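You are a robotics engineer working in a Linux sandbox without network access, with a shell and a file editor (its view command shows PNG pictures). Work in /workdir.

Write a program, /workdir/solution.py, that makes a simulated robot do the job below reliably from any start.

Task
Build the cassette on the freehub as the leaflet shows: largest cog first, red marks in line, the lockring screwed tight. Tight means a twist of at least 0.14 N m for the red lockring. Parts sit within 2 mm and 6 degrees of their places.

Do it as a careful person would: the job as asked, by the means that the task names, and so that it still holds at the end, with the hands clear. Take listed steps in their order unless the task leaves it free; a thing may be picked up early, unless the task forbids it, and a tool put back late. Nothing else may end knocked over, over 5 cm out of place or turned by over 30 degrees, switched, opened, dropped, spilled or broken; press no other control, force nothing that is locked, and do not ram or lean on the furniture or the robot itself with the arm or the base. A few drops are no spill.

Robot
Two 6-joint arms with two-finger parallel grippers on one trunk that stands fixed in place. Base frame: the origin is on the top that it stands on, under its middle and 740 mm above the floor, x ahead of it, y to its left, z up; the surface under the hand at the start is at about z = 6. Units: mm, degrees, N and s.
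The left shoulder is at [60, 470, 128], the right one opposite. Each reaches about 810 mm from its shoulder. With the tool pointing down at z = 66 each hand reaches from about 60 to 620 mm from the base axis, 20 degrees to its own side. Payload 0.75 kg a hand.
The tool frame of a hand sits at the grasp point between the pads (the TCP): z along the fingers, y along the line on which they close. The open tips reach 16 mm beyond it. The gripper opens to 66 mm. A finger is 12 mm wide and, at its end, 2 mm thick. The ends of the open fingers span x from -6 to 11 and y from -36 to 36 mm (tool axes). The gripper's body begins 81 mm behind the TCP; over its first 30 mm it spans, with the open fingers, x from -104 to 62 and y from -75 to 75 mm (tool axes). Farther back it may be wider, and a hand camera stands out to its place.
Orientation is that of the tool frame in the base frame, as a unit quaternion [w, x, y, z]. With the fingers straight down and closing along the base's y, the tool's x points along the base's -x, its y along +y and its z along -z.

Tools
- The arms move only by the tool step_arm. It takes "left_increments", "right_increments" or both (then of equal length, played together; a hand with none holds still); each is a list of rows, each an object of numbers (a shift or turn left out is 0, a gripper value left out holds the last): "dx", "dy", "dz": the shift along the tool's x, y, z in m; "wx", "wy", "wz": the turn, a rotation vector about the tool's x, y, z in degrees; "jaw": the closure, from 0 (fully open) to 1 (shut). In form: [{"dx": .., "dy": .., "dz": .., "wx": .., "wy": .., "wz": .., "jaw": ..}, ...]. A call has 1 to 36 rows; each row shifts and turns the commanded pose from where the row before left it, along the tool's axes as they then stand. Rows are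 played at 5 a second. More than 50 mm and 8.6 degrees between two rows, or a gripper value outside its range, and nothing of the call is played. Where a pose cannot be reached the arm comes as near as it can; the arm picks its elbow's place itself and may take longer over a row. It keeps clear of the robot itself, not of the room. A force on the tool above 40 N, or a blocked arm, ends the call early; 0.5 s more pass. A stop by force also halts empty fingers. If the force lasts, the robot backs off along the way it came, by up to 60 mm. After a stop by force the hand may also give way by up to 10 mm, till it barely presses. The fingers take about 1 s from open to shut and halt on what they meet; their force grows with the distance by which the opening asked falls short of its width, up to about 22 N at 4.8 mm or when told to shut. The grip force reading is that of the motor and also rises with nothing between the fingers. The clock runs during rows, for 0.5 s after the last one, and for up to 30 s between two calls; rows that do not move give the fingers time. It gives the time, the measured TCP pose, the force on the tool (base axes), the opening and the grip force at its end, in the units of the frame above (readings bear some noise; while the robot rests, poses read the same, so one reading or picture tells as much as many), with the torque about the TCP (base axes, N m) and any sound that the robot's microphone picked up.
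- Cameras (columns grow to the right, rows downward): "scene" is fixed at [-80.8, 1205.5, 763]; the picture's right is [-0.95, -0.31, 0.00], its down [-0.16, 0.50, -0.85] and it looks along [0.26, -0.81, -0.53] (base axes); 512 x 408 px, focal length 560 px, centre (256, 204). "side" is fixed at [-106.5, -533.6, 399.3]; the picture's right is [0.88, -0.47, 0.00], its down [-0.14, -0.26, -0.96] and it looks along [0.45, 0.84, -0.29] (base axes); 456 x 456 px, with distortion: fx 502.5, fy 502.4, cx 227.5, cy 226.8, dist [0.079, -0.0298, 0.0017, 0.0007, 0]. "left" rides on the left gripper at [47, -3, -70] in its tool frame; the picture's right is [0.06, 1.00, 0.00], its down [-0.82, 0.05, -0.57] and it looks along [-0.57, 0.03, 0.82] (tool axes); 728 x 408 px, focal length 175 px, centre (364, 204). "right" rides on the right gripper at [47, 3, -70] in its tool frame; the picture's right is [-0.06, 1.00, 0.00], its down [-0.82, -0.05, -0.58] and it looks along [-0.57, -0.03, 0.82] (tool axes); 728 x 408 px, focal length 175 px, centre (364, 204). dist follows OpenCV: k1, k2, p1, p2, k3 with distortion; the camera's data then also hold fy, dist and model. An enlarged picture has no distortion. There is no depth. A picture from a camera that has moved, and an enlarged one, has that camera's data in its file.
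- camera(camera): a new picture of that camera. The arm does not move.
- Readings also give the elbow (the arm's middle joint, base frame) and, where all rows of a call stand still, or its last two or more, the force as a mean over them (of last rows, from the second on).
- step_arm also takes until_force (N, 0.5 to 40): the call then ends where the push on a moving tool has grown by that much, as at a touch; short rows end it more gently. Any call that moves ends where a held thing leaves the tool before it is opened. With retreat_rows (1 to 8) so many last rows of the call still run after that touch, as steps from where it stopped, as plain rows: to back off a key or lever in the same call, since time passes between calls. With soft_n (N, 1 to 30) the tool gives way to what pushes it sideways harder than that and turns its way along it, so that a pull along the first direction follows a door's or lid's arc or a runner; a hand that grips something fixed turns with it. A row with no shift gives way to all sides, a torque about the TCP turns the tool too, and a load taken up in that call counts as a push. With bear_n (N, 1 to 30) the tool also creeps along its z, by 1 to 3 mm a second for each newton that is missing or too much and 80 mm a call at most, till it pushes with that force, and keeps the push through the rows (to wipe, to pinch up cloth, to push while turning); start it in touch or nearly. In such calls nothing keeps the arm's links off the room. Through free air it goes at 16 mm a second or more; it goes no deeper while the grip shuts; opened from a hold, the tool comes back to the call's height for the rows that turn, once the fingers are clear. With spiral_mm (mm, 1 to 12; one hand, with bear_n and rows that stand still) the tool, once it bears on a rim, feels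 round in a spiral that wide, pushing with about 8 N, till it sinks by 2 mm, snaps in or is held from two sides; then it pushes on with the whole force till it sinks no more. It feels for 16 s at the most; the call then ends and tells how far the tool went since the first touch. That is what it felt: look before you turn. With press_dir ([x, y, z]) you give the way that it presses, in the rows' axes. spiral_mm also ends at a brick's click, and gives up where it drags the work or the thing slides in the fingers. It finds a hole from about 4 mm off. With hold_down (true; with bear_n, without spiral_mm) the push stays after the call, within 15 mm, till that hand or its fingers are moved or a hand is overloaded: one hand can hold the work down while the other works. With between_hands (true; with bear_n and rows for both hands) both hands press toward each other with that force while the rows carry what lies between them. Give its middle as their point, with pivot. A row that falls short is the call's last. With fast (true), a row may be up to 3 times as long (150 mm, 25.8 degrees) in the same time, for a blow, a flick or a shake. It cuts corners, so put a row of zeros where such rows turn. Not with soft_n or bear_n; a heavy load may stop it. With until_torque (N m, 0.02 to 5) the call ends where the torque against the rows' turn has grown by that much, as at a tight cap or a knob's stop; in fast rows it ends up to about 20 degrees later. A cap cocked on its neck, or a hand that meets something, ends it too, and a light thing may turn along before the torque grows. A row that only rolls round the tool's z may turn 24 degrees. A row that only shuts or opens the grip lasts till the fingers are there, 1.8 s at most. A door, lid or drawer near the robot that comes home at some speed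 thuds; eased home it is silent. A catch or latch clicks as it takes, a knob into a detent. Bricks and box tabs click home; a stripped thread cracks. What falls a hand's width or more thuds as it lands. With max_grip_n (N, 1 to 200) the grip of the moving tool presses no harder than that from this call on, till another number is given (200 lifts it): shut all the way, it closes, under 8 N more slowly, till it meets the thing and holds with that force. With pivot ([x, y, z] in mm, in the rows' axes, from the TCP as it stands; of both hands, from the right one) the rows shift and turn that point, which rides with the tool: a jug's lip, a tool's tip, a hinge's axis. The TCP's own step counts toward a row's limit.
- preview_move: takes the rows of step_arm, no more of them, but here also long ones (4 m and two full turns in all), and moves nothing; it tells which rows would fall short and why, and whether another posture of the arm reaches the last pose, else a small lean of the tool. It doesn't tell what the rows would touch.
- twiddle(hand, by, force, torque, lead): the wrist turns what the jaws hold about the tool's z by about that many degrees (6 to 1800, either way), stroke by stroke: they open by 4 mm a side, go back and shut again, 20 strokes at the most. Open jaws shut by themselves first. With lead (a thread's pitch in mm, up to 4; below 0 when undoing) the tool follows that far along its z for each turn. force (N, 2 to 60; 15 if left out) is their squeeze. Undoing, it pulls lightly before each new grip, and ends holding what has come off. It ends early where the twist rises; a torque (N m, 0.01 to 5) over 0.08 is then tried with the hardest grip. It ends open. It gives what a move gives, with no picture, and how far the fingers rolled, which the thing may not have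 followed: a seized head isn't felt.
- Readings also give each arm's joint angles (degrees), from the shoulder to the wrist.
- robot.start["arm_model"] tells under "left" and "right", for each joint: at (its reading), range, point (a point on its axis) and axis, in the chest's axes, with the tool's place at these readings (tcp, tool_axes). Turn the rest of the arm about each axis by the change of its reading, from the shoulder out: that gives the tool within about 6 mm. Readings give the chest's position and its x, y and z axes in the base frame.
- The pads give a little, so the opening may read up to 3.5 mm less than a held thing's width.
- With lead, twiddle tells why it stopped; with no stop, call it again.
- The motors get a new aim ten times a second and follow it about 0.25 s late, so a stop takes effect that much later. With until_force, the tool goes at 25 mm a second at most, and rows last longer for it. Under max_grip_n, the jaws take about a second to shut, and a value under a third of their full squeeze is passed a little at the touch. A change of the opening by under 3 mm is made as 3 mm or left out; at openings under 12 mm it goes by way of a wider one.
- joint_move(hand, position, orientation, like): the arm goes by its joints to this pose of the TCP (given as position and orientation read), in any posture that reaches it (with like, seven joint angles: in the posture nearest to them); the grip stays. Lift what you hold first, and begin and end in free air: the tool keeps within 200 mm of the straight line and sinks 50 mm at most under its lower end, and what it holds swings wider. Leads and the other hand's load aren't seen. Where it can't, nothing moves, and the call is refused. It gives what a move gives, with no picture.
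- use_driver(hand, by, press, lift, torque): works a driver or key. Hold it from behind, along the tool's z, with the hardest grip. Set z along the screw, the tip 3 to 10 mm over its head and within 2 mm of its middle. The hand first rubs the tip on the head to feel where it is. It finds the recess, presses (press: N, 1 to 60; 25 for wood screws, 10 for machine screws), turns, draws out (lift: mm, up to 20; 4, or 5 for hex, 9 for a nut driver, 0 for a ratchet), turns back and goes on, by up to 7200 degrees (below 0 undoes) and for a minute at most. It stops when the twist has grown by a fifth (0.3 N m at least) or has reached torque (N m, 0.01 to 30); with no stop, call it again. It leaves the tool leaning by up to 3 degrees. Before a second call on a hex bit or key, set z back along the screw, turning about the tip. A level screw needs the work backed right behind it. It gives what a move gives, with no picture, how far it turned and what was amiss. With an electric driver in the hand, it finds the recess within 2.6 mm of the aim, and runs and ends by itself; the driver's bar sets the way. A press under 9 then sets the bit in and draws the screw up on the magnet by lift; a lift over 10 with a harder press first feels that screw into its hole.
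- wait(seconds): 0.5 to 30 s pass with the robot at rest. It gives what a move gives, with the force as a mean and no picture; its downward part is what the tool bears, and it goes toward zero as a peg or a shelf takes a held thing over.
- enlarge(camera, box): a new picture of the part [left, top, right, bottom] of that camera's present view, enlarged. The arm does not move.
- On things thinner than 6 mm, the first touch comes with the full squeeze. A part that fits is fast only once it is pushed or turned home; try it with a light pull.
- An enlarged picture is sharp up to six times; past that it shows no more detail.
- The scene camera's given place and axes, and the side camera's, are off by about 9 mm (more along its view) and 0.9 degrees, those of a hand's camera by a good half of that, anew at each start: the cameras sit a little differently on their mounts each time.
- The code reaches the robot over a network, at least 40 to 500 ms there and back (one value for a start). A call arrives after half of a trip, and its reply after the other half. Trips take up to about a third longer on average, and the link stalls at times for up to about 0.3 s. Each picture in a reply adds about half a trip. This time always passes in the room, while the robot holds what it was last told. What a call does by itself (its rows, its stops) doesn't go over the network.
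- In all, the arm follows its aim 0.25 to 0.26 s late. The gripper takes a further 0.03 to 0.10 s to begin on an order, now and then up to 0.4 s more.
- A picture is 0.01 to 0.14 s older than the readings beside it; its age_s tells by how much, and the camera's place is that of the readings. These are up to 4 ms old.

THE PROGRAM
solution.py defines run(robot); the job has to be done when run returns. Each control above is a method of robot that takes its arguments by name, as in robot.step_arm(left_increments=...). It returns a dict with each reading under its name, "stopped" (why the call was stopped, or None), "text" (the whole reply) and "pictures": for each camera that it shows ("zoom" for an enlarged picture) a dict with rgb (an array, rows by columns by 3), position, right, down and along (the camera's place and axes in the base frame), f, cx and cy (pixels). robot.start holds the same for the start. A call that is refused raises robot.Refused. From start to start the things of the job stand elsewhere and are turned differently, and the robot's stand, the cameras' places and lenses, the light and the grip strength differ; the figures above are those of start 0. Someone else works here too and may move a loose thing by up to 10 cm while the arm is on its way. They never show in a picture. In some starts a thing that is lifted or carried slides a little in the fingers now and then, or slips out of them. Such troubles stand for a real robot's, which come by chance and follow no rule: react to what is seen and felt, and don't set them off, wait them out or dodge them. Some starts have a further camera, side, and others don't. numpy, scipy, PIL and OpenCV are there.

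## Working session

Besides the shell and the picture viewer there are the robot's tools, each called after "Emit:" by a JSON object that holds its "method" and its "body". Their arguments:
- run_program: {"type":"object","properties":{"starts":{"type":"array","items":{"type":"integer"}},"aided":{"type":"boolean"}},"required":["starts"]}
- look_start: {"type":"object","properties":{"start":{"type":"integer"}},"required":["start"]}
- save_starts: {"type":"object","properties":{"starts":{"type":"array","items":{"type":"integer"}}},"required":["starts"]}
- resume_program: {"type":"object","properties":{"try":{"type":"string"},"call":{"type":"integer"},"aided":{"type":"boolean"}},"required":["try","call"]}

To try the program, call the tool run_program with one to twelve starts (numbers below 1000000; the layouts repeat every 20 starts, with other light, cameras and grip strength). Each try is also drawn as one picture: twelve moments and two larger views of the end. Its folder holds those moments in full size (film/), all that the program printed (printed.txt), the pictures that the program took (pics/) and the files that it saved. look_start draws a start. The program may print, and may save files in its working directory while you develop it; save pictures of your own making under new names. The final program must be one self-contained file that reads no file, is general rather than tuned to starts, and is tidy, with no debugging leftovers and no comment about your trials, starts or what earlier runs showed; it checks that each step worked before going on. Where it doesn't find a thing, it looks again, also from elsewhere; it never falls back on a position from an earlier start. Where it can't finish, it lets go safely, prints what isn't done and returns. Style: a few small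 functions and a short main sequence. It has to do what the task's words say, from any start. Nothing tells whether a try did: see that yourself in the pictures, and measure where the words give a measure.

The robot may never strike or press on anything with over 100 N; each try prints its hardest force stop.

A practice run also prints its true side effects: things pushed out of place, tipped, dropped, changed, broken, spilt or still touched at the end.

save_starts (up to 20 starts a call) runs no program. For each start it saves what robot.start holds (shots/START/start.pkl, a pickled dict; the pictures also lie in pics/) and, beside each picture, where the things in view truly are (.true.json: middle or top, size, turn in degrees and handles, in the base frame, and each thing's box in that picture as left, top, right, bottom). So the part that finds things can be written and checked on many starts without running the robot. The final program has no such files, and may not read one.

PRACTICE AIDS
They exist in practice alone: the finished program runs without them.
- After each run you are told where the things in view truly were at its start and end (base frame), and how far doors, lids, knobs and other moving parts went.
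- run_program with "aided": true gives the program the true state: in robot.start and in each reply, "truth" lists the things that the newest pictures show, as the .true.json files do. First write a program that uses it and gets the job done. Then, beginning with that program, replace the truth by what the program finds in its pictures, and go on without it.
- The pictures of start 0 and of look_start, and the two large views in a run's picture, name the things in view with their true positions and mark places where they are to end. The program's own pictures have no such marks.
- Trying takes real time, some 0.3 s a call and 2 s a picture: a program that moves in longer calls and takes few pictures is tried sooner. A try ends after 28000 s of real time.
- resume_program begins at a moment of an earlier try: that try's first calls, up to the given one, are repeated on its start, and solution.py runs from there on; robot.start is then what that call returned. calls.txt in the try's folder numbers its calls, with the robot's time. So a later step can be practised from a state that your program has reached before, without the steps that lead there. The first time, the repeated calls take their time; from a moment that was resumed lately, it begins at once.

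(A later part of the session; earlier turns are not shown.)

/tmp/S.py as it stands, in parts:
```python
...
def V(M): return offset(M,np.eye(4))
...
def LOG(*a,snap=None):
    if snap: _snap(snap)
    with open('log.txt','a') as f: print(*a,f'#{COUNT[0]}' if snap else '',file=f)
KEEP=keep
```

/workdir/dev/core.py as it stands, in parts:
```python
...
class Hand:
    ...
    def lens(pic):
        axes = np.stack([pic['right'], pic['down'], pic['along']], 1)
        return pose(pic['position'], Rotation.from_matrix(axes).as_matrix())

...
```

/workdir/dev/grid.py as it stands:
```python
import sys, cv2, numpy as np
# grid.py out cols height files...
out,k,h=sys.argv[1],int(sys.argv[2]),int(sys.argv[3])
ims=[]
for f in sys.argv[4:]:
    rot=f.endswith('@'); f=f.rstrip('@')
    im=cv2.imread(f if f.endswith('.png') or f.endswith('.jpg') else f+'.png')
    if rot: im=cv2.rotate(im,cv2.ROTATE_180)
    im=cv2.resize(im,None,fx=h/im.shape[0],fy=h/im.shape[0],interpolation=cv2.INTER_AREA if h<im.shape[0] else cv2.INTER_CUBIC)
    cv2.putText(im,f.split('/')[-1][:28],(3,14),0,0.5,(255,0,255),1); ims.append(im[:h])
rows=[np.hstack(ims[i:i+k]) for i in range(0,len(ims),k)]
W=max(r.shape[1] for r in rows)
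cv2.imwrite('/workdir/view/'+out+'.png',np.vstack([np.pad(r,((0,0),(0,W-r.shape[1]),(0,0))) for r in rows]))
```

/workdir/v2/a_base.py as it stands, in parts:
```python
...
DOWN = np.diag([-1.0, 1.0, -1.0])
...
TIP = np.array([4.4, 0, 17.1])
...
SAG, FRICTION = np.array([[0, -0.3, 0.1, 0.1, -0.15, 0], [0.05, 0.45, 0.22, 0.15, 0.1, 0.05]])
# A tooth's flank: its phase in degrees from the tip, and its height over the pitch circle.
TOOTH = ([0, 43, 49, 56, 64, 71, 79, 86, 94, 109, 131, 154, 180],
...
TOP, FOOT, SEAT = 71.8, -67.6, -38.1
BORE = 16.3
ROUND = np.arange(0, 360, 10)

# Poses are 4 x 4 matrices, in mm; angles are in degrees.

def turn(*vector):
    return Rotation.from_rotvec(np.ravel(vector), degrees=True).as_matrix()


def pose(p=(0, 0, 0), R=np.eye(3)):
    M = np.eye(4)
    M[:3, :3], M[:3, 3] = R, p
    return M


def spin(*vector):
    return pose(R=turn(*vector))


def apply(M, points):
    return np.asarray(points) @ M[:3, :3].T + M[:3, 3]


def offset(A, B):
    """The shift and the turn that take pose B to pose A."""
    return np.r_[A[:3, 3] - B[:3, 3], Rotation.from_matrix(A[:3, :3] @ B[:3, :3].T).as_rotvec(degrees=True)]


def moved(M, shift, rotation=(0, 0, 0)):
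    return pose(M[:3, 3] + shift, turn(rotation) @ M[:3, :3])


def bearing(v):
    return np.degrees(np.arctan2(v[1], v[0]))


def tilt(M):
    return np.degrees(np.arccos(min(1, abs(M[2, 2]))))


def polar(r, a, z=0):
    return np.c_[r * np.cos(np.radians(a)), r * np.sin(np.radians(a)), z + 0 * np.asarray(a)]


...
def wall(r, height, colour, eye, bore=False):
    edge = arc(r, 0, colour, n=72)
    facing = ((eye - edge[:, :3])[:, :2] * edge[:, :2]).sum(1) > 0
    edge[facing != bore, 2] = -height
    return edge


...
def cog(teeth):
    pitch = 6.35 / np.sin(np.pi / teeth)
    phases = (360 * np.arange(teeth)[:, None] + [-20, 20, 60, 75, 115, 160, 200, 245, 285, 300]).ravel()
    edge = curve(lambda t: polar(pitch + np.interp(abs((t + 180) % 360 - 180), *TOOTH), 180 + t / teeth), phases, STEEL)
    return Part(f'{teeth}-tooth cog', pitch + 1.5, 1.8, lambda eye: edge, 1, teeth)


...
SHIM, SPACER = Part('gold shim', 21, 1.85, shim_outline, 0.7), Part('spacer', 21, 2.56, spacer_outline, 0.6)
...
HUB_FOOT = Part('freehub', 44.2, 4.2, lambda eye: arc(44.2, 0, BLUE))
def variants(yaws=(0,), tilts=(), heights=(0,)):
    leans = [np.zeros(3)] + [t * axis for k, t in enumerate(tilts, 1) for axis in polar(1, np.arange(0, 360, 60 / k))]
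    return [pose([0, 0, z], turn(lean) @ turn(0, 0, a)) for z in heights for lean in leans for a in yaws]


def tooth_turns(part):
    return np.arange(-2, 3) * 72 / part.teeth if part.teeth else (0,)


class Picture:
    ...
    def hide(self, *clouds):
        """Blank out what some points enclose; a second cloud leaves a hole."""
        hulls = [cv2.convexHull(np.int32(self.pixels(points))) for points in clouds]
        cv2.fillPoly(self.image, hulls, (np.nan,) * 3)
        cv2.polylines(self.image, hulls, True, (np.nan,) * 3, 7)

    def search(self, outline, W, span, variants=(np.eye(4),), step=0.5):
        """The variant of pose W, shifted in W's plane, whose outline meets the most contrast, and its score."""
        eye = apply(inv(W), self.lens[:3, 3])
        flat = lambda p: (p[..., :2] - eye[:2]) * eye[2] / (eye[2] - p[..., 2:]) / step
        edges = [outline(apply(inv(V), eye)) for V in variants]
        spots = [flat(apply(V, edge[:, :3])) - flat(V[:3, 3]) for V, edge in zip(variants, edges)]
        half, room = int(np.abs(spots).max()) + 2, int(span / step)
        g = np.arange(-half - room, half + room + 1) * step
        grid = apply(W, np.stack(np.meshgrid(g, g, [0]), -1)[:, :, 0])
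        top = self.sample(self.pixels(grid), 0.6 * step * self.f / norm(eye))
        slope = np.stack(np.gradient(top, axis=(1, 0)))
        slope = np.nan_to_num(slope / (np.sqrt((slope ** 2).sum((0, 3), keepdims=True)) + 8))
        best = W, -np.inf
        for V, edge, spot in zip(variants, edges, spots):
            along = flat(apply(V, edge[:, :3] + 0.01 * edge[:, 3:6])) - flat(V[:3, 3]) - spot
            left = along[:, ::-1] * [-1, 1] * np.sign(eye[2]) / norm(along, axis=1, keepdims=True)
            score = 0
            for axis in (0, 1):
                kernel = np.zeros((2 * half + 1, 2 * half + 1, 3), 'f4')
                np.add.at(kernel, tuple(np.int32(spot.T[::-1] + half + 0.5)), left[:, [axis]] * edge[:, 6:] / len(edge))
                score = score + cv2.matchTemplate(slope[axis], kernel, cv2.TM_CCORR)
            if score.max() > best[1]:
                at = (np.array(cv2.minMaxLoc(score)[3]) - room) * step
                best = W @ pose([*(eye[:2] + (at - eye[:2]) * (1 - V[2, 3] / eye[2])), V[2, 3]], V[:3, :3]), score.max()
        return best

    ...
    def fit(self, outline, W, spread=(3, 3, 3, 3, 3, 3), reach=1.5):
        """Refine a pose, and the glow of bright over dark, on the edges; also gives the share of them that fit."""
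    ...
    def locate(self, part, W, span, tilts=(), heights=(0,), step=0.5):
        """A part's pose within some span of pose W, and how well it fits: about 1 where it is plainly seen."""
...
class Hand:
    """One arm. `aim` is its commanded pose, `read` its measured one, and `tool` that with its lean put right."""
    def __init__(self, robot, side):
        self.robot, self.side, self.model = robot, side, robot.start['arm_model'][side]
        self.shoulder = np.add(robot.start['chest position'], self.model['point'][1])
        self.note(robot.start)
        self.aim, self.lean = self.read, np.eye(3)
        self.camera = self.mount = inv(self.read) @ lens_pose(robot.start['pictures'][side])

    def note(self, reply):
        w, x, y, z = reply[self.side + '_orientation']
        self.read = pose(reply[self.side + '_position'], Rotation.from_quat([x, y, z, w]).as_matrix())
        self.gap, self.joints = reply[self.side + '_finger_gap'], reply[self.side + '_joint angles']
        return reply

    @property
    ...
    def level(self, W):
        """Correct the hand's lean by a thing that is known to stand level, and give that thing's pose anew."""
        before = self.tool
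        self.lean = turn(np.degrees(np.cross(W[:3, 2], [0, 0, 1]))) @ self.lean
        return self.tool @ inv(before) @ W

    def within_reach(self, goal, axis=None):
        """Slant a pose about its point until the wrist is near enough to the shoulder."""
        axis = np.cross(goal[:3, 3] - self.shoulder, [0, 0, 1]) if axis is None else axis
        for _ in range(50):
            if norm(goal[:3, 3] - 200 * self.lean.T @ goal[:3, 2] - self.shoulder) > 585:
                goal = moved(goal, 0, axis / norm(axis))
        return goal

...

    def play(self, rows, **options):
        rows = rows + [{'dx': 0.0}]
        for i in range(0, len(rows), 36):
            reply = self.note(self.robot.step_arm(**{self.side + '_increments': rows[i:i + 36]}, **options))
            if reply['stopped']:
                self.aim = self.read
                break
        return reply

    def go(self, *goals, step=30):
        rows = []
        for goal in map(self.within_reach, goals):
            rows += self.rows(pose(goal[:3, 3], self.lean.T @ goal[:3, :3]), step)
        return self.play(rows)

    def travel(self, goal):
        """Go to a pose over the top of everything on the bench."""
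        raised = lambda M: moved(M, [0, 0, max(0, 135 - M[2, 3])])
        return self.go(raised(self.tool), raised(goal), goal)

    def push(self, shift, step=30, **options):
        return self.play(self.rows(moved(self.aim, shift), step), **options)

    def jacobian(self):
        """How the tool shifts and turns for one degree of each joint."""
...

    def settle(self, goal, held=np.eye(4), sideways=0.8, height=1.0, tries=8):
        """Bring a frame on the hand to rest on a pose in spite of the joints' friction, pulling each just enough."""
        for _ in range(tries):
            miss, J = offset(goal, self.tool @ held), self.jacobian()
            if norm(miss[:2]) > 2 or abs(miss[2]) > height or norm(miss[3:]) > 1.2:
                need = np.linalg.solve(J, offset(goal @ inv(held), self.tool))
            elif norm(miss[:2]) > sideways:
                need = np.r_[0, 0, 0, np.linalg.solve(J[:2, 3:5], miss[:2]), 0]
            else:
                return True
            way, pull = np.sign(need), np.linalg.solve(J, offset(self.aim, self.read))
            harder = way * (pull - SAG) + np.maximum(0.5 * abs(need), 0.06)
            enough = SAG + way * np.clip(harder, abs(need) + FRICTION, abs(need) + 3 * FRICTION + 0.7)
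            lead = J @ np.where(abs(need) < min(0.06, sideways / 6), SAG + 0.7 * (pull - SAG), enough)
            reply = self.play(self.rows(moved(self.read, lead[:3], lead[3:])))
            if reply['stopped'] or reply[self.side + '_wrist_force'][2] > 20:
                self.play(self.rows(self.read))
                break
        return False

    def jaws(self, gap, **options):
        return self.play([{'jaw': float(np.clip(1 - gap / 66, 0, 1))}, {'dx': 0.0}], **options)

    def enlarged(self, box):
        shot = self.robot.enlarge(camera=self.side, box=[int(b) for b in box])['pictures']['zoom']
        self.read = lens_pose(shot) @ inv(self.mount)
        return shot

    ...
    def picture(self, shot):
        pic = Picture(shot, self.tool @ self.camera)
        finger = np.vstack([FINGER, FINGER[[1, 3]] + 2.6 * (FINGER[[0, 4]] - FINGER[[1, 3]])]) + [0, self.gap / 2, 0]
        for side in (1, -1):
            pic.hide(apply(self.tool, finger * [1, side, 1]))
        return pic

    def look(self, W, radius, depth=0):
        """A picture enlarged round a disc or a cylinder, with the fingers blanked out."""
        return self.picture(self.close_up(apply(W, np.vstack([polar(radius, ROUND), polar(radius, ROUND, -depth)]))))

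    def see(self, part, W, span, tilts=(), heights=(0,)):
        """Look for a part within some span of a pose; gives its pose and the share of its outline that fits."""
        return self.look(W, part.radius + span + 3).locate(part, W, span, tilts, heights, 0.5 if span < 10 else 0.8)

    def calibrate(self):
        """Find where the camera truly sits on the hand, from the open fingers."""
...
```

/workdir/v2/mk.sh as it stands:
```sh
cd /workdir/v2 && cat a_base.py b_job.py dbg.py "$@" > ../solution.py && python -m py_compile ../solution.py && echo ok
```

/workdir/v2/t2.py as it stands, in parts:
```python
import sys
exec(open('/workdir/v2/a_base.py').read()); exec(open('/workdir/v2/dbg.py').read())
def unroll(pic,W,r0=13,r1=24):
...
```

```bash
cd /workdir && cp v2/b_job.py v2/b_job_v3.py && cp v2/a_base.py v2/a_base_v3.py
python - <<'EOF'
s=open('v2/a_base.py').read()
s=s.replace("spots = [flat(apply(V, edge[:, :3])) - flat(V[:3, 3]) for V, edge in zip(variants, edges)]",
            "spots = [flat(apply(V, edge[:, :3])) - flat(np.zeros(3)) for V, edge in zip(variants, edges)]")
s=s.replace("along = flat(apply(V, edge[:, :3] + 0.01 * edge[:, 3:6])) - flat(V[:3, 3]) - spot",
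            "along = flat(apply(V, edge[:, :3] + 0.01 * edge[:, 3:6])) - flat(np.zeros(3)) - spot")
s=s.replace("""                at = (np.array(cv2.minMaxLoc(score)[3]) - room) * step
                best = W @ pose([*(eye[:2] + (at - eye[:2]) * (1 - V[2, 3] / eye[2])), V[2, 3]], V[:3, :3]), score.max()
""","""                shift = (np.array(cv2.minMaxLoc(score)[3]) - room) * step * (1 - V[2, 3] / eye[2])
                best = W @ moved(V, [*shift, 0]), score.max()
""")
s=s.replace("- self.shoulder) > 585:","- self.shoulder) > self.reach:")
s=s.replace("self.aim, self.lean = self.read, np.eye(3)","self.aim, self.lean, self.reach = self.read, np.eye(3), 550")
s=s.replace("""        self.gap, self.joints = reply[self.side + '_finger_gap'], reply[self.side + '_joint angles']
""","""        self.gap, self.joints = reply[self.side + '_finger_gap'], reply[self.side + '_joint angles']
        self.force = np.array(reply[self.side + '_wrist_force'])
""")
a=s.index("    def play(self"); b=s.index("    def push(self")
s=s[:a]+'''    def play(self, rows, **options):
        """Play rows; False if the robot stopped them."""
        rows = rows + [{'dx': 0.0}]
        for i in range(0, len(rows), 36):
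            if self.note(self.robot.step_arm(**{self.side + '_increments': rows[i:i + 36]}, **options))['stopped']:
                self.aim = self.read
                return False
        return True

    def go(self, *goals, step=30):
        rows = []
        for goal in map(self.within_reach, goals):
            rows += self.rows(pose(goal[:3, 3], self.lean.T @ goal[:3, :3]), step)
        return self.play(rows)

    def travel(self, goal):
        """Go to a pose over the top of everything on the bench."""
        raised = lambda M: moved(M, [0, 0, max(0, 135 - M[2, 3])])
        if not any(self.go(raised(self.tool), raised(goal), goal, step=step) for step in (30, 15, 10)):
            raise Failure(f'the way of the {self.side} hand is blocked')

'''+s[b:]
a=s.index("    def settle(self"); b=s.index("    def jaws(self")
s=s[:a]+'''    def settle(self, goal, held, within=1.2, height=1.5, tries=4):
        """Bring a frame on the hand near a pose in spite of the joints' friction, pulling each joint just enough."""
        for _ in range(tries):
            miss, J = offset(goal, self.tool @ held), self.jacobian()
            if norm(miss[:2]) < within and abs(miss[2]) < height and norm(miss[3:]) < 1.2:
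                return True
            need, pull = (np.linalg.solve(J, d) for d in (offset(goal @ inv(held), self.tool), offset(self.aim, self.read)))
            harder = np.sign(need) * (pull - SAG) + np.maximum(0.5 * abs(need), 0.06)
            enough = np.sign(need) * np.clip(harder, abs(need) + FRICTION, abs(need) + 3 * FRICTION + 0.7)
            lead = J @ (SAG + np.where(abs(need) < 0.06, 0.7 * (pull - SAG), enough))
            if not self.play(self.rows(moved(self.read, lead[:3], lead[3:]))) or self.force[2] > 20:
                self.play(self.rows(self.read))
                break
        return False

    def ease(self, goal, held, within, height=1.0):
        """Bring it onto the pose finely: under a pull too weak to make them slip, the joints creep."""
        self.settle(goal, held, 1, height, 7)
        for _ in range(35):
            outward = turn(0, 0, bearing(self.read[:3, 3] - self.shoulder))
            miss = offset(goal, self.tool @ held)[:3] @ outward
            if norm(miss[:2]) < within:
                return True
            pull = np.clip(miss * [30, 6, 1], -CREEP, CREEP)
            lead = outward @ ((pull + self.force @ outward) / STIFFNESS)
            if not self.play(self.rows(moved(self.aim, lead)) + [{'dx': 0.0}] * int(2 + 8 * min(1, norm(miss[:2])))):
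                break
        return False

'''+s[b:]
s=s.replace("# A tooth's flank:","""# Outward, sideways and upward: the pull in N under which the arm creeps, and its stiffness in N a mm.
CREEP, STIFFNESS = np.array([[6, 1.3, 2], [9, 6, 6]])
# A tooth's flank:""")
s=s.replace("""# Poses are 4 x 4""","""class Failure(Exception):
    \"\"\"The job can't go on.\"\"\"


# Poses are 4 x 4""")
open('v2/a_base.py','w').write(s)
EOF
cat > v2/b_job.py <<'EOF'


TIPS = pose(TIP, DOWN)
VANTAGES = [(x, y) for x in (200, 330, 450) for y in (0, 200, 400)]
WIDEST = 33


class Bench:
    """The freehub, the height of the stack on it, the parts that wait on their pegs, and all pegs."""

    def __init__(self):
        self.hub, self.top, self.stock, self.pegs = None, SEAT, [], []

    def views(self, hand, near):
        """Overhead pictures, the nearest to a pose first, with the waiting parts blanked out."""
        for spot in sorted(VANTAGES, key=lambda spot: norm(spot - near[:2, 3])):
            hand.travel(pose([*spot, 200], DOWN))
            pic = hand.picture(hand.enlarged([182, 0, 546, 204]))
            for part, W in self.stock:
                pic.hide(apply(W, polar(part.radius - 2, ROUND)))
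            yield pic, pose([*(pic.lens[:2, 3] + 80 * pic.lens[:2, 2]), 0])

    def take_stock(self, hand, parts):
        missing = list(parts)
        for pic, under in self.views(hand, self.hub):
            for part in list(missing):
                W, share = pic.locate(part, under, 200, (), (22,), 1)
                if share > 0.85:
                    LOG(' stock', part.name, V(W), round(share, 2))
                    missing.remove(part)
                    self.stock.append((part, W))
                    self.pegs.append(W)
                    pic.hide(apply(W, polar(part.radius + 3, ROUND)))
            if not missing:
                break
        self.stock.sort(key=lambda entry: -norm(entry[1][:3, 3] - hand.shoulder))

    def draw(self, part):
        """Strike a part off the stock, and give its pose; the freehub's if it is not in stock."""
        for i, (kind, W) in enumerate(self.stock):
            if kind == part:
                del self.stock[i]
                return pose(W[:3, 3])
        return self.hub

    def clearance(self, point, W):
        """How far a point is from the nearest higher thing, other than what stands in the middle of a pose."""
        things = [(M, 19, 23) for M in self.pegs] + [(M, part.radius, 23) for part, M in self.stock]
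        things += [(self.hub, 44, 5), (self.hub, 40 - (self.top - SEAT) / 2.4, TOP + self.top), (self.hub, 18, TOP)]
        return min([norm(point[:2] - M[:2, 3]) - radius for M, radius, top in things
                    if top > point[2] and norm(M[:2, 3] - W[:2, 3]) > 10] + [99])


def see_hub(hand, hub, span=6, guesses=(np.eye(4),)):
    """Look at the freehub from in front with an empty hand; gives the picture, the freehub's pose and its fit."""
    hand.travel(hub @ pose([-35, 0, 30]) @ inv(TIPS))
    pic = hand.look(hub, 46 + span, -FOOT)
    found, share = pic.fit(hub_outline, pic.search(hub_outline, hub, span, guesses)[0], (4, 4, 4, 3, 3, 3), 3)
    if share > 0.5:
        hub = hand.level(found)
        pic.lens = hand.tool @ hand.camera
    return pic, hub, share


def find_hub(hand, bench):
    for pic, under in bench.views(hand, hand.tool):
        W, share = pic.locate(HUB_FOOT, under, 200, (), (TOP + FOOT,), 1)
        if share > 0.6:
            hub = see_hub(hand, pose([*W[:2, 3], TOP]), 30, variants(range(-20, 21, 10), (3,), (-6, 0, 6)))[1]
            pic, hub, share = see_hub(hand, hub)
            LOG('hub', V(hub), round(share, 2), snap='hub')
            if share > 0.6:
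                return hub
    raise Failure('the freehub is not in sight')


def close_look(hand, bench, part, W):
    """Look at a part that is thought to lie near a pose."""
    height = max(W[2, 3], TOP * (norm(W[:2, 3] - bench.hub[:2, 3]) < 70)) + 45
    hand.travel(pose([*W[:2, 3], height]) @ inv(TIPS))
    pic = hand.look(W, part.radius + 25)
    found, share = pic.locate(part, W, 22, (), (-5, 0, 5), 0.8)
    if share < 0.85:
        found, share = pic.locate(part, W, 22, (8, 16), (-6, 0, 6), 0.8)
    LOG('  found', V(found), round(share, 2), snap='found')
    return found if share > 0.55 else None


def guesses(hand, bench, part, near):
    """Where a part may lie: where it was last known, against the freehub, or anywhere else on the bench."""
    if near[2, 3] < 40:
        yield near
    for pic, under in bench.views(hand, near):
        KEEP('scan', pic, part=part.name, under=under, hub=bench.hub, top=bench.top)
        searches = [(under, 170, (8, 16, 24), (3, 12, 21))]
        if norm(under[:2, 3] - bench.hub[:2, 3]) < 110:
            searches.append((bench.hub, 60, (10, 20, 30, 40, 50), range(0, -56, -9)))
        found = [pic.locate(part, *search, 1.2) for search in searches]
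        for W, share in sorted(found, key=lambda found: -found[1]):
            LOG('  scan', V(W), round(share, 2), snap='scan')
            if share > 0.4:
                yield W


def find(hand, bench, part, near):
    for guess in guesses(hand, bench, part, near):
        W = close_look(hand, bench, part, guess)
        if W is not None:
            return W
    raise Failure(f'the {part.name} is not in sight')


def pry(hand, part, W):
    """Tip a cog up on its peg with one slanted finger, so that a finger finds room in its bore."""
    face = TIPS @ pose([0, 33, 10])
    beside = lambda up: W @ pose([0, part.radius, -part.height], turn(-20, 0, 0)) @ pose([0, 4, up])
    hand.go(beside(35) @ inv(face))
    hand.settle(beside(18), face, 1.5, 2)
    W = hand.see(part, W, 9, (), (-4, 0, 4))[0]
    hand.settle(beside(7), face, 1.2, 2)
    hand.ease(beside(0), face, 0.7)
    flat = W = hand.see(part, W, 3)[0]
    LOG('  under', offset(beside(0), hand.tool @ face))
    hand.jaws(48, max_grip_n=3)
    for rise in [3] + [1.5] * 12:
        hand.push([0, 0, rise], step=1.5)
        seen, share = hand.see(part, W, 5, (5,))
        W = seen if share > 0.7 else W
        if tilt(inv(flat) @ W) > 8:
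            break
    LOG('  pried', V(inv(flat) @ W), hand.gap)
    hand.jaws(66)
    hand.push([0, 0, 25])
    W = hand.see(part, W, 6, (5, 10))[0]
    LOG('  stays', V(inv(flat) @ W))
    return W


def choose_grip(hand, bench, part, W, caprice):
    """The frame of the fingertips in a part's own: across its rim or, if it is too wide, astride its wall."""
    middle = (BORE + part.radius - 1.4) / 2 * (part.radius > WIDEST)
    options = []
    for way in range(-100, 101, 20):
        for side in (1, -1):
            G = W @ spin(0, 0, way) @ pose([0, side * middle, 0])
            heading, slope = bearing(G[:3, 0]), np.degrees(np.arcsin(G[2, 1]))
            upright = pose(G[:3, 3] + [0, 0, 30], turn(0, 0, heading) @ turn(slope - np.clip(slope, -12, 12), 0, 0))
            tips = hand.within_reach(upright @ inv(TIPS), -upright[:3, 1]) @ TIPS
            tips[:3, 3] = G[:3, 3]
            fingers = apply(G, np.outer([1, -1], [0, part.radius - middle + 6, 0]) - [0, 0, 4])
            cost = (abs(heading) + abs(way) * bool(part.teeth)) / 4 + 2 * tilt(tips) - 10 * (G[2, 3] - W[2, 3])
            cost += 3 * abs(slope) * (not middle) + sum(6 * max(0, 8 - bench.clearance(p, W)) for p in fingers)
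            options.append((cost + 999 * (abs(heading) > 105) + caprice * np.random.rand(), inv(W) @ tips))
    return min(options, key=lambda option: option[0])[1]


def deepen(hand, part, peg, held):
    """Bear a cog's far side on its peg, so that it slides up level between the fingers that pinch its wall."""
    side = -np.sign(held[1, 3])
    rim = apply(held, polar(part.radius, ROUND))
    depth = TIP[2] - rim[(rim[:, 1] * side).argmax(), 2]
    beside = (hand.tool @ TIPS)[:3, 1] * [side, side, 0] * (BORE + part.radius - 4)
    over = lambda up: pose(peg[:3, 3] + beside + [0, 0, up], turn(0, 0, bearing((hand.tool @ TIPS)[:3, 0])))
    hand.settle(over(18), TIPS, 2, 3, 2)
    ok = hand.settle(over(2.7 - depth), TIPS, 2.5, 1, 4)
    LOG('  deepen', round(depth, 1), ok, offset(over(2.7 - depth), hand.tool @ TIPS), hand.force)
    held = inv(hand.tool) @ hand.see(part, hand.tool @ held, 5, (5, 10), (0, 3))[0]
    hand.push([0, 0, 30], step=10)
    return held


def take(hand, bench, part, W, depth, caprice):
    """Pick a part up; gives its pose in the hand, or None."""
    wide, peg = part.radius > WIDEST, None
    if wide and tilt(W) < 4 and 16 < W[2, 3] < 28:
        peg, W = W, pry(hand, part, W)
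        if tilt(inv(peg) @ W) < 4:
            return None
    grip = choose_grip(hand, bench, part, W, caprice)
    over = lambda up, aside=0: moved(W @ grip, np.r_[-aside * (W @ grip)[:2, 0], up])
    hand.go(over(28) @ inv(TIPS))
    hand.jaws(part.radius - BORE + 10 if wide else 2 * part.radius + 12)
    for up, span, tilts, heights in ((14, 9, (5, 10), (-4, 0, 4)), (5, 3, (), (0,))):
        hand.settle(over(up), TIPS)
        seen, share = hand.see(part, W, span, tilts, heights)
        LOG('  near', V(seen), round(share, 2), 'grip', V(W @ grip)[3:], snap='near' if up == 5 or share < 0.6 else None)
        if share < 0.5:
            return None
        W = seen if part.teeth else seen @ spin(0, 0, bearing(W[:3, 0]) - bearing(seen[:3, 0]))
    depth = 3.6 if wide else depth
    if W[2, 3] < 16:
        depth = min(depth, over(0)[2, 3] - apply(W, polar(part.radius, ROUND, -part.height))[:, 2].min() + 1)
    if not wide and part.radius > 29:
        hand.settle(over(5, 16), TIPS, 1.5, 2, 3)
        hand.settle(over(-depth, 16), TIPS, 1, 1)
    ok = hand.settle(over(-depth), TIPS, 1, 0.6, 6)
    LOG('  down', ok, round(depth, 1), offset(over(-depth), hand.tool @ TIPS)[:3], hand.force)
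    hand.jaws(0, max_grip_n=200)
    held, origin = inv(hand.tool) @ W, hand.tool
    if hand.gap > 10 and hand.push([0, 0, 30 if peg is None else 16], step=5):
        W, share = hand.see(part, hand.tool @ held, 5, (5, 10), (-3, 0))
        LOG('  lifted', V(inv(hand.tool @ TIPS) @ W), round(share, 2), hand.gap, snap='lifted')
        if hand.gap > 10 and share > 0.55:
            return inv(hand.tool) @ W if peg is None else deepen(hand, part, peg, inv(hand.tool) @ W)
        hand.go(moved(origin, [0, 0, 6]))
    LOG('  no grip', hand.gap)
    let_go(hand)


def let_go(hand):
    hand.jaws(hand.gap + 10)
    hand.push([0, 0, 25])
    hand.jaws(66)


def carry(hand, hub, part, held):
    """Carry a part low to the freehub's side and then up over it; False if it has left the hand."""
    W = hand.tool @ held
    away = (W[:3, 3] - hub[:3, 3]) * [1, 1, 0]
    inward, low = -away * max(0, 1 - (part.radius + 60) / norm(away)), [0, 0, max(0, 55 - W[2, 3])]
    way = [moved(W, low), moved(W, inward + low), moved(W, inward + [0, 0, TOP + 35 - W[2, 3]])]
    return hand.go(*[M @ inv(held) for M in way + [hub @ pose([0, 0, part.height + 25])]]) and hand.gap > 10


def centre(hand, hub, part, held):
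    """Centre a part just over the freehub; False if it has left the hand."""
    over = lambda up: hub @ pose([0, 0, part.height + up])
    hand.settle(over(12), held, 1, 2)
    for k in range(8):
        pic = hand.look(hub, 50, -FOOT)
        W, share = pic.fit(part.outline, hand.tool @ held, (1, 1, 1, 1, 1, 1 if part.teeth else 0.1))
        share /= part.clarity
        if k == 0 or share < 0.6:
            W, share = pic.locate(part, hand.tool @ held, 4, (5, 10), (-6, -3, 0))
        held = inv(hand.tool) @ W
        KEEP('over', pic, part=part.name, W=W, hub=hub, k=k)
        LOG('   held', V(inv(TIPS) @ held), round(share, 2), snap='held' if k == 0 else None)
        if hand.gap < 10 or share < 0.4:
            return False
        pic.hide(apply(W, polar(part.radius + 0.5, ROUND)), apply(W, polar(BORE, ROUND, -1)))
        guess = pic.search(hub_outline, hub, 8, variants(heights=(-3, 0, 3)))[0] if k == 0 else hub
        hub, seen = pic.fit(hub_outline, guess, (2, 2, 2, 1, 1, 0.5))
        tips = apply(inv(held), TIP + np.outer([1, -1], [0, hand.gap / 2, 0]))
        up = 1.5 + max([0] + [-z - part.height for x, y, z in tips if np.hypot(x, y) < 17])
        miss, slack = offset(W, over(up)), 0.25 if part.teeth else 0.45
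        LOG('   hub', V(hub), round(seen, 2), 'miss', miss, CALLS[0], snap='hubtop' if k == 1 else None)
        if norm(miss[:2]) < slack and abs(miss[2]) < 1.3 and norm(miss[3:]) < 2.5:
            break
        hand.ease(over(up), held, slack - 0.1)
    LOG('  RELEASE', part.name, miss, 'up', round(up, 1), 'tool', V(hand.tool @ TIPS)[3:], k)
    return True


def inspect(hand, bench, part):
    """Look at the freehub. Gives whether the part is seated, and else the pose in which it hangs on it, if it does."""
    pic, bench.hub, share = see_hub(hand, bench.hub)
    hub, top = bench.hub, bench.top + part.height
    KEEP('seat', pic, part=part.name, hub=hub, top=top)
    LOG('  hub', V(hub), round(share, 2))
    whole, seat = pic.image.copy(), hub @ pose([0, 0, top])
    pic.hide(apply(hub, np.vstack([polar(17.3, ROUND), polar(17.3, ROUND, top)])))
    W = pic.search(part.outline, seat, 0, variants(tooth_turns(part)))[0]
    W, share = pic.fit(part.outline, W, (0.4, 0.4, 1.5, 1, 1, 3 if part.teeth else 0.1), 1)
    LOG('  SEAT', part.name, V(inv(seat) @ W), round(share, 2), snap='seat')
    if share > 0.3 * part.clarity and abs(W[2, 3] - seat[2, 3]) < 1.5 and tilt(W) < 2:
        return True, None
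    pic.image = whole
    W, share = pic.locate(part, hub, 5, (6, 12, 18), np.arange(2, top, -3), 0.7)
    LOG('  HUNG', V(inv(hub) @ W), round(share, 2), snap='hung')
    return False, W if share > 0.5 else None


def press(hand, bench, part, W):
    """Level a part that hangs askew with two fingertips, drawing it toward its high side and turning it into line."""
    hub = bench.hub
    uphill = np.r_[W[2, :2] @ W[:2, :2].T, 0] if tilt(W) > 2 else (hub - W)[:3, 3] * [1, 1, 0]
    twist = np.clip(1.3 * bearing((inv(W) @ hub)[:3, 0]), -20, 20) * bool(part.teeth)
    off = norm((hub - W)[:2, 3])
    over = lambda z, aside, turned=0: pose(W[:3, 3] + aside * uphill / norm(uphill) + [0, 0, z],
                                           turn(0, 0, bearing(uphill) % 180 - 90 + turned))
    hand.jaws(np.clip(2 * part.radius - 16, 38, 46))
    hand.go(over(28, 0) @ inv(TIPS))
    hand.settle(over(14, 0), TIPS, 1.5, 2)
    seen, share = hand.see(part, W, 6)
    W = moved(W, seen[:3, 3] - W[:3, 3]) if share > 0.5 else W
    lowest = max(-3, hub[2, 3] + bench.top + part.height - W[2, 3])
    for z, aside, turned in ((7, -1, 0), (1.5, 0, 0), (0, off + 1.5, 0), (lowest, off + 1, twist)):
        hand.settle(over(z, aside, turned), TIPS, 1, 1, 3)
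        LOG('  press', round(z, 1), offset(over(z, aside, turned), hand.tool @ TIPS)[:3], hand.force)
    hand.go(over(28, 0) @ inv(TIPS))
    hand.jaws(66)


def fit_part(hand, bench, part):
    """Get one part onto the stack."""
    near, hung = bench.draw(part), None
    for attempt in range(10):
        LOG(part.name, attempt, hand.reply['time'], CALLS[0])
        near = find(hand, bench, part, near) if hung is None else hung
        held = take(hand, bench, part, near, np.clip(part.height - bench.top, 3, 10), 12 * attempt)
        if held is None and hung is None:
            continue
        if held is not None:
            if not part.teeth:
                held = held @ spin(0, 0, -bearing((hand.tool @ held)[:3, 0]) + bearing((hand.tool @ TIPS)[:3, 0]))
            carry(hand, bench.hub, part, held) and centre(hand, bench.hub, part, held)
            near = hand.tool
            let_go(hand)
        for presses in range(4):
            seated, hung = inspect(hand, bench, part)
            if seated:
                bench.top += part.height
                return
            if hung is None or presses == 3 or norm((hung - bench.hub)[:2, 3]) > (6 if part.radius > WIDEST else 3):
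                break
            press(hand, bench, part, hung)
    raise Failure(f'the {part.name} does not go on')


def run(robot):
    left, right, bench = Hand(robot, 'left'), Hand(robot, 'right'), Bench()
    left.calibrate()
    right.calibrate()
    try:
        right.travel(pose([300, -330, 260], DOWN))
        bench.hub = find_hub(left, bench)
        parts = [SHIM] + [part for teeth in range(19, 10, -1) for part in (cog(teeth), SPACER)][:-1]
        bench.take_stock(left, parts)
        for part in parts:
            fit_part(left, bench, part)
        LOG('DONE', left.reply['time'], CALLS[0])
    except Failure as failure:
        LOG('FAILED', failure)
EOF
sh v2/mk.sh
```

```text
ok
```

```bash
cd /workdir && sh v2/mk.sh && wc -l solution.py && grep -c "def ease\|def deepen\|def carry" solution.py && ls runs | tail -3
```

```text
ok
770 solution.py
3
028_start1
029_start2
029_start8
```

Emit:
{"method": "run_program", "body": {"starts": [0,3]}}

```text
start 0: the program crashed; ended at 374 s after 243 calls; force stops 0; side effects: none; picture: runs/030_start0/film.png
truly, at the start (base frame, mm): gold base shim middle [295.0, 30.0, 21.0], turned -90.0 degrees; nineteen-tooth cog middle [245.0, 355.0, 21.0], turned -98.0 degrees; black cog spacer middle [225.0, 100.0, 21.0], turned -90.0 degrees; eighteen-tooth cog middle [455.0, 145.0, 21.0], turned -91.0 degrees; black cog spacer middle [225.0, 30.0, 21.0], turned -90.0 degrees; seventeen-tooth cog middle [350.0, 465.0, 21.0], turned -84.0 degrees; black cog spacer middle [225.0, -40.0, 21.0], turned -90.0 degrees; sixteen-tooth cog middle [455.0, 355.0, 21.0], turned -94.0 degrees; black cog spacer middle [295.0, 100.0, 21.0], turned -90.0 degrees; fifteen-tooth cog middle [455.0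, 45.0, 21.0], turned -87.0 degrees; black cog spacer middle [295.0, -40.0, 21.0], turned -90.0 degrees; fourteen-tooth cog middle [455.0, 465.0, 21.0], turned -97.0 degrees; black cog spacer middle [365.0, 100.0, 21.0], turned -90.0 degrees; thirteen-tooth cog middle [245.0, 465.0, 21.0], turned -90.0 degrees; black cog spacer middle [365.0, 30.0, 21.0], turned -90.0 degrees; twelve-tooth cog middle [350.0, 355.0, 21.0], turned -83.0 degrees
truly, at the end (base frame, mm): gold base shim middle [310.0, 215.0, 35.0], turned -95.0 degrees; nineteen-tooth cog middle [310.0, 215.0, 37.0], turned -91.0 degrees; black cog spacer middle [225.0, 100.0, 21.0], turned -90.0 degrees; eighteen-tooth cog middle [455.0, 145.0, 21.0], turned -91.0 degrees; black cog spacer middle [225.0, 30.0, 21.0], turned -90.0 degrees; seventeen-tooth cog middle [350.0, 465.0, 21.0], turned -84.0 degrees; black cog spacer middle [225.0, -40.0, 21.0], turned -90.0 degrees; sixteen-tooth cog middle [455.0, 355.0, 21.0], turned -94.0 degrees; black cog spacer middle [295.0, 100.0, 21.0], turned -90.0 degrees; fifteen-tooth cog middle [455.0, 45.0, 21.0], turned -87.0 degrees; black cog spacer middle [295.0, -40.0, 21.0], turned -90.0 degrees; fourteen-tooth cog middle [455.0, 465.0, 21.0], turned -97.0 degrees; black cog spacer middle [365.0, 100.0, 21.0], turned -90.0 degrees; thirteen-tooth cog middle [245.0, 465.0, 21.0], turned -90.0 degrees; black cog spacer middle [365.0, 30.0, 21.0], turned -90.0 degrees; twelve-tooth cog middle [350.0, 355.0, 21.0], turned -83.0 degrees
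Traceback (most recent call last):
  File "solution.py", line 713, in run
    fit_part(left, bench, part)
    ~~~~~~~~^^^^^^^^^^^^^^^^^^^
  File "solution.py", line 683, in fit_part
    held = take(hand, bench, part, near, np.clip(part.height - bench.top, 3, 10), 12 * attempt)
  File "solution.py", line 568, in take
    seen, share = hand.see(part, W, span, tilts, heights)
                  ~~~~~~~~^^^^^^^^^^^^^^^^^^^^^^^^^^^^^^^
  File "solution.py", line 371, in see
    return self.look(W, part.radius + span + 3).locate(part, W, span, tilts, heights, 0.5 if span < 10 else 0.8)
           ~~~~~~~~~~~~~~~~~~~~~~~~~~~~~~~~~~~~~~~~~~~^^^^^^^^^^^^^^^^^^^^^^^^^^^^^^^^^^^^^^^^^^^^^^^^^^^^^^^^^^
  File "solution.py", line 223, in locate
    W = self.search(part.outline, W, span, variants(tooth_turns(part), tilts, heights), step)[0]
        ~~~~~~~~~~~^^^^^^^^^^^^^^^^^^^^^^^^^^^^^^^^^^^^^^^^^^^^^^^^^^^^^^^^^^^^^^^^^^^^^^^^^^
  File "solution.py", line 172, in search
    grid = apply(W, np.stack(np.meshgrid(g, g, [0]), -1)[:, :, 0])
                             ~~~~~~~~~~~^^^^^^^^^^^
numpy._core._exceptions._ArrayMemoryError: Unable to allocate 7.19 GiB for an array with shape (31055, 31055, 1) and data type float64

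start 3: the program ran to its end; ended at 1666 s after 796 calls; force stops 2, the hardest at 43 N; side effects: none; picture: runs/030_start3/film.png
truly, at the start (base frame, mm): gold base shim middle [295.0, -20.0, 21.0], turned -90.0 degrees; nineteen-tooth cog middle [245.0, 305.0, 21.0], turned -98.0 degrees; black cog spacer middle [225.0, 50.0, 21.0], turned -90.0 degrees; eighteen-tooth cog middle [455.0, 95.0, 21.0], turned -91.0 degrees; black cog spacer middle [225.0, -20.0, 21.0], turned -90.0 degrees; seventeen-tooth cog middle [350.0, 415.0, 21.0], turned -84.0 degrees; black cog spacer middle [225.0, -90.0, 21.0], turned -90.0 degrees; sixteen-tooth cog middle [455.0, 305.0, 21.0], turned -94.0 degrees; black cog spacer middle [295.0, 50.0, 21.0], turned -90.0 degrees; fifteen-tooth cog middle [455.0, -5.0, 21.0], turned -87.0 degrees; black cog spacer middle [295.0, -90.0, 21.0], turned -90.0 degrees; fourteen-tooth cog middle [455.0, 415.0, 21.0], turned -97.0 degrees; black cog spacer middle [365.0, 50.0, 21.0], turned -90.0 degrees; thirteen-tooth cog middle [245.0, 415.0, 21.0], turned -90.0 degrees; black cog spacer middle [365.0, -20.0, 21.0], turned -90.0 degrees; twelve-tooth cog middle [350.0, 305.0, 21.0], turned -83.0 degrees
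truly, at the end (base frame, mm): gold base shim middle [310.0, 165.0, 35.0], turned -95.0 degrees; nineteen-tooth cog middle [310.0, 165.0, 37.0], turned -89.0 degrees; black cog spacer middle [225.0, 50.0, 21.0], turned -90.0 degrees; eighteen-tooth cog middle [310.0, 165.0, 41.0], turned -90.0 degrees; black cog spacer middle [225.0, -20.0, 21.0], turned -90.0 degrees; seventeen-tooth cog middle [306.0, 162.0, 69.0], turned -84.0 degrees; black cog spacer middle [310.0, 165.0, 43.0], turned 5.0 degrees; sixteen-tooth cog middle [455.0, 305.0, 21.0], turned -94.0 degrees; black cog spacer middle [295.0, 50.0, 21.0], turned -90.0 degrees; fifteen-tooth cog middle [455.0, -5.0, 21.0], turned -87.0 degrees; black cog spacer middle [295.0, -90.0, 21.0], turned -90.0 degrees; fourteen-tooth cog middle [455.0, 415.0, 21.0], turned -97.0 degrees; black cog spacer middle [365.0, 50.0, 21.0], turned -90.0 degrees; thirteen-tooth cog middle [245.0, 415.0, 21.0], turned -90.0 degrees; black cog spacer middle [365.0, -20.0, 21.0], turned -90.0 degrees; twelve-tooth cog middle [350.0, 305.0, 21.0], turned -83.0 degrees
```

```bash
cd /workdir && python v2/sm.py $(ls runs | tail -1 | cut -c1-3)
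```

```text
== 030_start0

go c13 z10.1 m0.38k1 s0.0#7 H(1,0,-6,t16)1.24 PRESS s0.7#9
19 c67 z0.5/t7 m0.57k7 s0.05#15 H(-0,0,-2,t10)0.87 PRESS s0.99#17
sp c190
== 030_start3

go c15 z9.1 m0.24k1 s0.0#7 H(0,0,-6,t16)1.3 PRESS s0.5#9
19 c62 z-1.5/t11 m0.24k5 s0.96#15
sp c172 near0.62#17 z5.0/t34 NOGRIP | near0.6 near0.59#20 z4.5/t35 m0.21k2 s0.04#24 H(4,1,-10,t16)0.3 | scan0.71#26 foun0.62#27 near0.34#28 | near0.29#30 | near0.43#32 | near0.49#34 | scan0.93#35 foun0.56#36 near0.24#37 | near0.59#39 near0.24#40 | scan0.97#41 foun0.45#42 scan0.96#43 foun0.54#44 scan1.66#45 z0.4 m0.36k6 s0.33#51
18 c334 z-1.1/t9 m0.19k2 s0.86#57
sp c423 near0.44#59 | z8.1/t16 STOP:ft hand): the force on the tool passed its limit a s0.08#63 H(6,-1,-8,t11)0.47 | scan1.52#65 near0.24#67 | STOP:ft hand): the force on the tool passed its limit a NOGRIP | z10.4/t29 m0.68k7 s0.42#75
17 c551 z-2.2/t15 s0.04#80 H(-4,2,1,t18)0.19 | scan0.38#82 scan0.17#83 scan0.29#84 scan0.16#85 scan0.13#86 scan0.18#87 scan0.09#88 scan0.15#89 scan0.11#90 scan0.07#91
FAILED the 17-tooth cog is not in sight
```

```bash
cd /workdir && f(){ sed -E 's/ +/ /g; s/\[ /[/g' | cut -c1-150; }; grep -A32 "^gold shim 0" runs/030_start0/log.txt | f | tail -31; echo; awk '/^spacer 0/{n++} n==2' runs/030_start3/log.txt | f | head -34; awk '/^17-tooth/{n++} n==1' runs/030_start3/log.txt | f | head -20
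```

```text
 near [297.19 36.22 22.7 0.35 -0.18 0. ] 1.4 grip [0. -0. -0.] 
 near [297.16 36.04 22.91 0.41 -0.24 -0. ] 1.31 grip [-0.01 0.04 -0. ] #3
 down False 10.0 [-0.05 0.19 -0.09] [1.7 -3.4 -1.2] 
 lifted [0.12 -0.19 10.13 0.03 -2.12 0.28] 0.88 38.6 #4
 held [0.3 -0.12 9.9 0.11 -2.24 0.06] 0.91 #5
 hub [309.4 219.28 73.21 -0.12 -0.15 2.73] 0.94 miss [0.3 2.57 9.47 0.24 -0.2 -0.33] 36 
 held [0.32 -0.11 9.96 0.1 -2.17 0.06] 0.93 
 hub [309.22 219.05 73.31 -0.08 -0.1 2.77] 0.96 miss [-0.37 0.09 -0.54 -0.17 0.06 0.14] 47 #6
 RELEASE gold shim [-0.37 0.09 -0.54 -0.17 0.06 0.14] up 1.5 tool [-0.4 2.14 2.85] 1 
 hub [309.73 221.74 72.81 -0. 0. 2.75] 0.97 
 SEAT gold shim [-0. -0. -0. -0. 0. 0.] 0.0 #7
 HUNG [0.77 0.06 -5.99 -0.24 -16.06 -0.03] 1.24 #8
 press 7 [-0.3 -0.71 0.08] [-3.9 2.8 2.8] 
 press 1.5 [-0.32 -0.17 -0.62] [-1.3 1.3 2.1] 
 press 0 [0.66 -0.37 -0.02] [-6.5 7.2 -0.1] 
 press -3 [-0.14 0.13 -0.81] [0.8 -1.6 5.1] 
 hub [309.64 221.59 72.96 -0. -0. 2.68] 0.93 
 SEAT gold shim [0.19 0.08 -0.73 -0.06 -0.09 -0. ] 0.7 #9
19-tooth cog 0 136.5 67 
 found [243.1 356.95 21.22 -0.49 -0.23 -5.13] 1.0 #10
 under [-0.17 0.74 -0.04 0.24 0.13 -0.14] 
 pried [-0.66 -3.28 1.06 9.41 -1.54 1.09] 47.6 
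 stays [-0.76 -3.24 1.03 8.33 -1.35 0.94] 
 near [243.37 353.56 22.26 7.51 -2.13 -3.85] 0.96 grip [0. 0. -44.43] 
 near [243.6 353.83 22.01 7.54 -2.19 -3.75] 0.92 grip [0.91 0.03 -43.69] #11
 down False 3.6 [-1.68 0.64 -1.11] [3.6 -0.1 7.3] 
 lifted [1.13 -27.86 0.5 6.7 1.75 40.4 ] 0.92 22.3 #12
 deepen 4.4 True [-0.45 -0.2 0.01 -0.14 0.13 0. ] [-3. 1.5 2.5] 
 held [0.57 -27.96 4.43 -1.23 -0.56 39.46] 0.84 #13
 hub [310.43 219.38 72.51 -0.23 -0.21 2.64] 0.84 miss [-1.6 2.31 7.54 0.47 0.43 0.17] 112 
 held [0.44 -27.98 4.34 -1.15 -0.56 39.26] 0.85 

spacer 0 1026.1 423 
 found [218.51 -96.06 21.19 0.2 0.47 0. ] 1.26 #58
 near [220.89 -101.27 16.31 -2.09 -0.93 0.01] 0.72 grip [-7.85 -13.6 -59.64] 
 near [221.66 -101.21 17.06 -1.94 -0.96 -0.01] 0.44 grip [-9.19 -16.06 -59.52] #59
spacer 1 1044.1 431 
 found [223. -97.03 12.39 -0.8 -2.25 -0. ] 0.97 #60
 near [221.84 -99.56 16.37 -1.41 -1.52 -0.02] 0.69 grip [-6.28 -17.26 -39.68] 
 near [222.24 -99.28 17.24 -1.35 -1.7 -0. ] 0.69 grip [-7.12 -16.77 -39.56] #61
 down False 10.0 [1.84 0.55 -0.93] [-2.5 3.6 6.2] 
 lifted [3.89 0.23 8.07 5.8 14.38 39.87] 0.84 38.0 #62
 STOP left stopped in row 3 (left hand): the force on the tool passed its limit at 43 N (the readings are from after the stop); the commanded pose is 
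 hub [304.78 158.5 72.3 0. -0. 0.31] 0.89 
 SEAT spacer [-0.03 -0.11 -0.29 0.05 -0. -0. ] 0.08 #63
 HUNG [6.35 -0.78 -8.13 -5.85 9.51 0.03] 0.47 #64
spacer 2 1082.3 449 
 scan [221.7 -85.25 13.07 -29.44 16.41 1.35] 1.52 #65
 found [225.05 -82.91 19.26 -30.35 16.2 1.54] 1.28 #66
 near [223.96 -82.35 19.22 -31.39 12.86 2.64] 1.42 grip [-9.74 -1.38 16.05] 
 near [222.96 -79.34 17.09 -32.2 10.61 1.39] 0.24 grip [-11.46 -5.06 16.23] #67
spacer 3 1110.8 461 
 found [216.27 -80.72 18.43 -32.9 -2.3 6.47] 1.51 #68
 near [215.36 -81.91 19.6 -33.42 -2.59 6.53] 1.46 grip [-9.15 -8.33 -95. ] 
 near [215.55 -81.85 19.63 -33.79 -2.17 6.25] 1.45 grip [-9.22 -9.02 -95. ] #69
 down False 10.0 [3.12 15.54 -3.71] [-3.8 10. -0.8] 
 STOP left stopped in row 8 (left hand): the force on the tool passed its limit at 42 N (the readings are from after the stop); the commanded pose is 
 no grip 37.6 
spacer 4 1151.8 483 
 found [219.4 -81.31 18.37 -33.58 3.47 4.75] 1.49 #70
 near [218.88 -81.99 19.61 -33.73 1.22 5.31] 1.44 grip [-9.99 -9.08 -95.06] 
 near [218.91 -82.01 19.61 -34. 3.14 3.5 ] 1.31 grip [-7.85 -11.1 -95.12] #71
 down True 10.0 [0.39 -0.88 0.56] [-3.2 11.2 1.9] 
 lifted [7.06 0.07 10.41 -16.87 -24.12 99.49] 1.41 39.1 #72
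 held [7.17 0.2 10.48 5.98 -23.97 -0.67] 1.53 #73
 hub [307.91 158.91 72.66 0.57 -0.23 0.35] 0.49 miss [-1.78 -0.06 9.85 -2.05 0.95 -0.15] 498 
17-tooth cog 0 1338.1 551 
 found [352.18 413.9 21.02 0.66 -2.15 6.34] 0.99 #76
 under [-1.26 -0.79 -0.48 1.07 1.19 0.31] 
 pried [0.31 -2.9 1.68 8.53 0.49 1.95] 47.0 
 stays [1.2 -2.91 1.97 8.22 0.56 1.71] 
 near [352.34 411.64 21.53 9.45 -1.37 8.21] 1.0 grip [-0. 0. 8.78] 
 near [351.74 410.76 21.32 11.72 -3.22 8.46] 0.9 grip [-0.79 0.43 8.03] #77
 down False 3.6 [-0.19 2.05 0.38] [-4. -0.8 1.4] 
 lifted [-0.38 -25.29 -2.19 15.39 0.56 0.37] 0.9 17.8 #78
 deepen 7.4 False [0.26 2.36 1.9 0.83 -0.28 -0. ] [0.5 1.3 -4.9] 
 held [0.5 -25.43 1.94 3.84 7.5 1.08] 0.24 #79
 hub [304.81 158.37 72.28 0. -0. 0.11] 0.78 
 SEAT 17-tooth cog [-0.01 -0.09 0.13 0.02 -0.03 4.11] 0.04 #80
 HUNG [-4.18 2.21 1.34 -14.73 -10.58 4.04] 0.19 #81
```

```bash
cd /workdir && python dev/grid.py out 4 300 runs/030_start0/005_* runs/030_start0/006_* runs/030_start0/008_* runs/030_start3/017_* runs/030_start3/059_* runs/030_start3/078_* runs/030_start3/079_* runs/030_start3/081_* && ls runs/030_start3/07[6-9]* runs/030_start3/08[01]*
```

```text
runs/030_start3/076_found.jpg
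runs/030_start3/077_near.jpg
runs/030_start3/078_lifted.jpg
runs/030_start3/079_held.jpg
runs/030_start3/080_seat.jpg
runs/030_start3/081_hung.jpg
```

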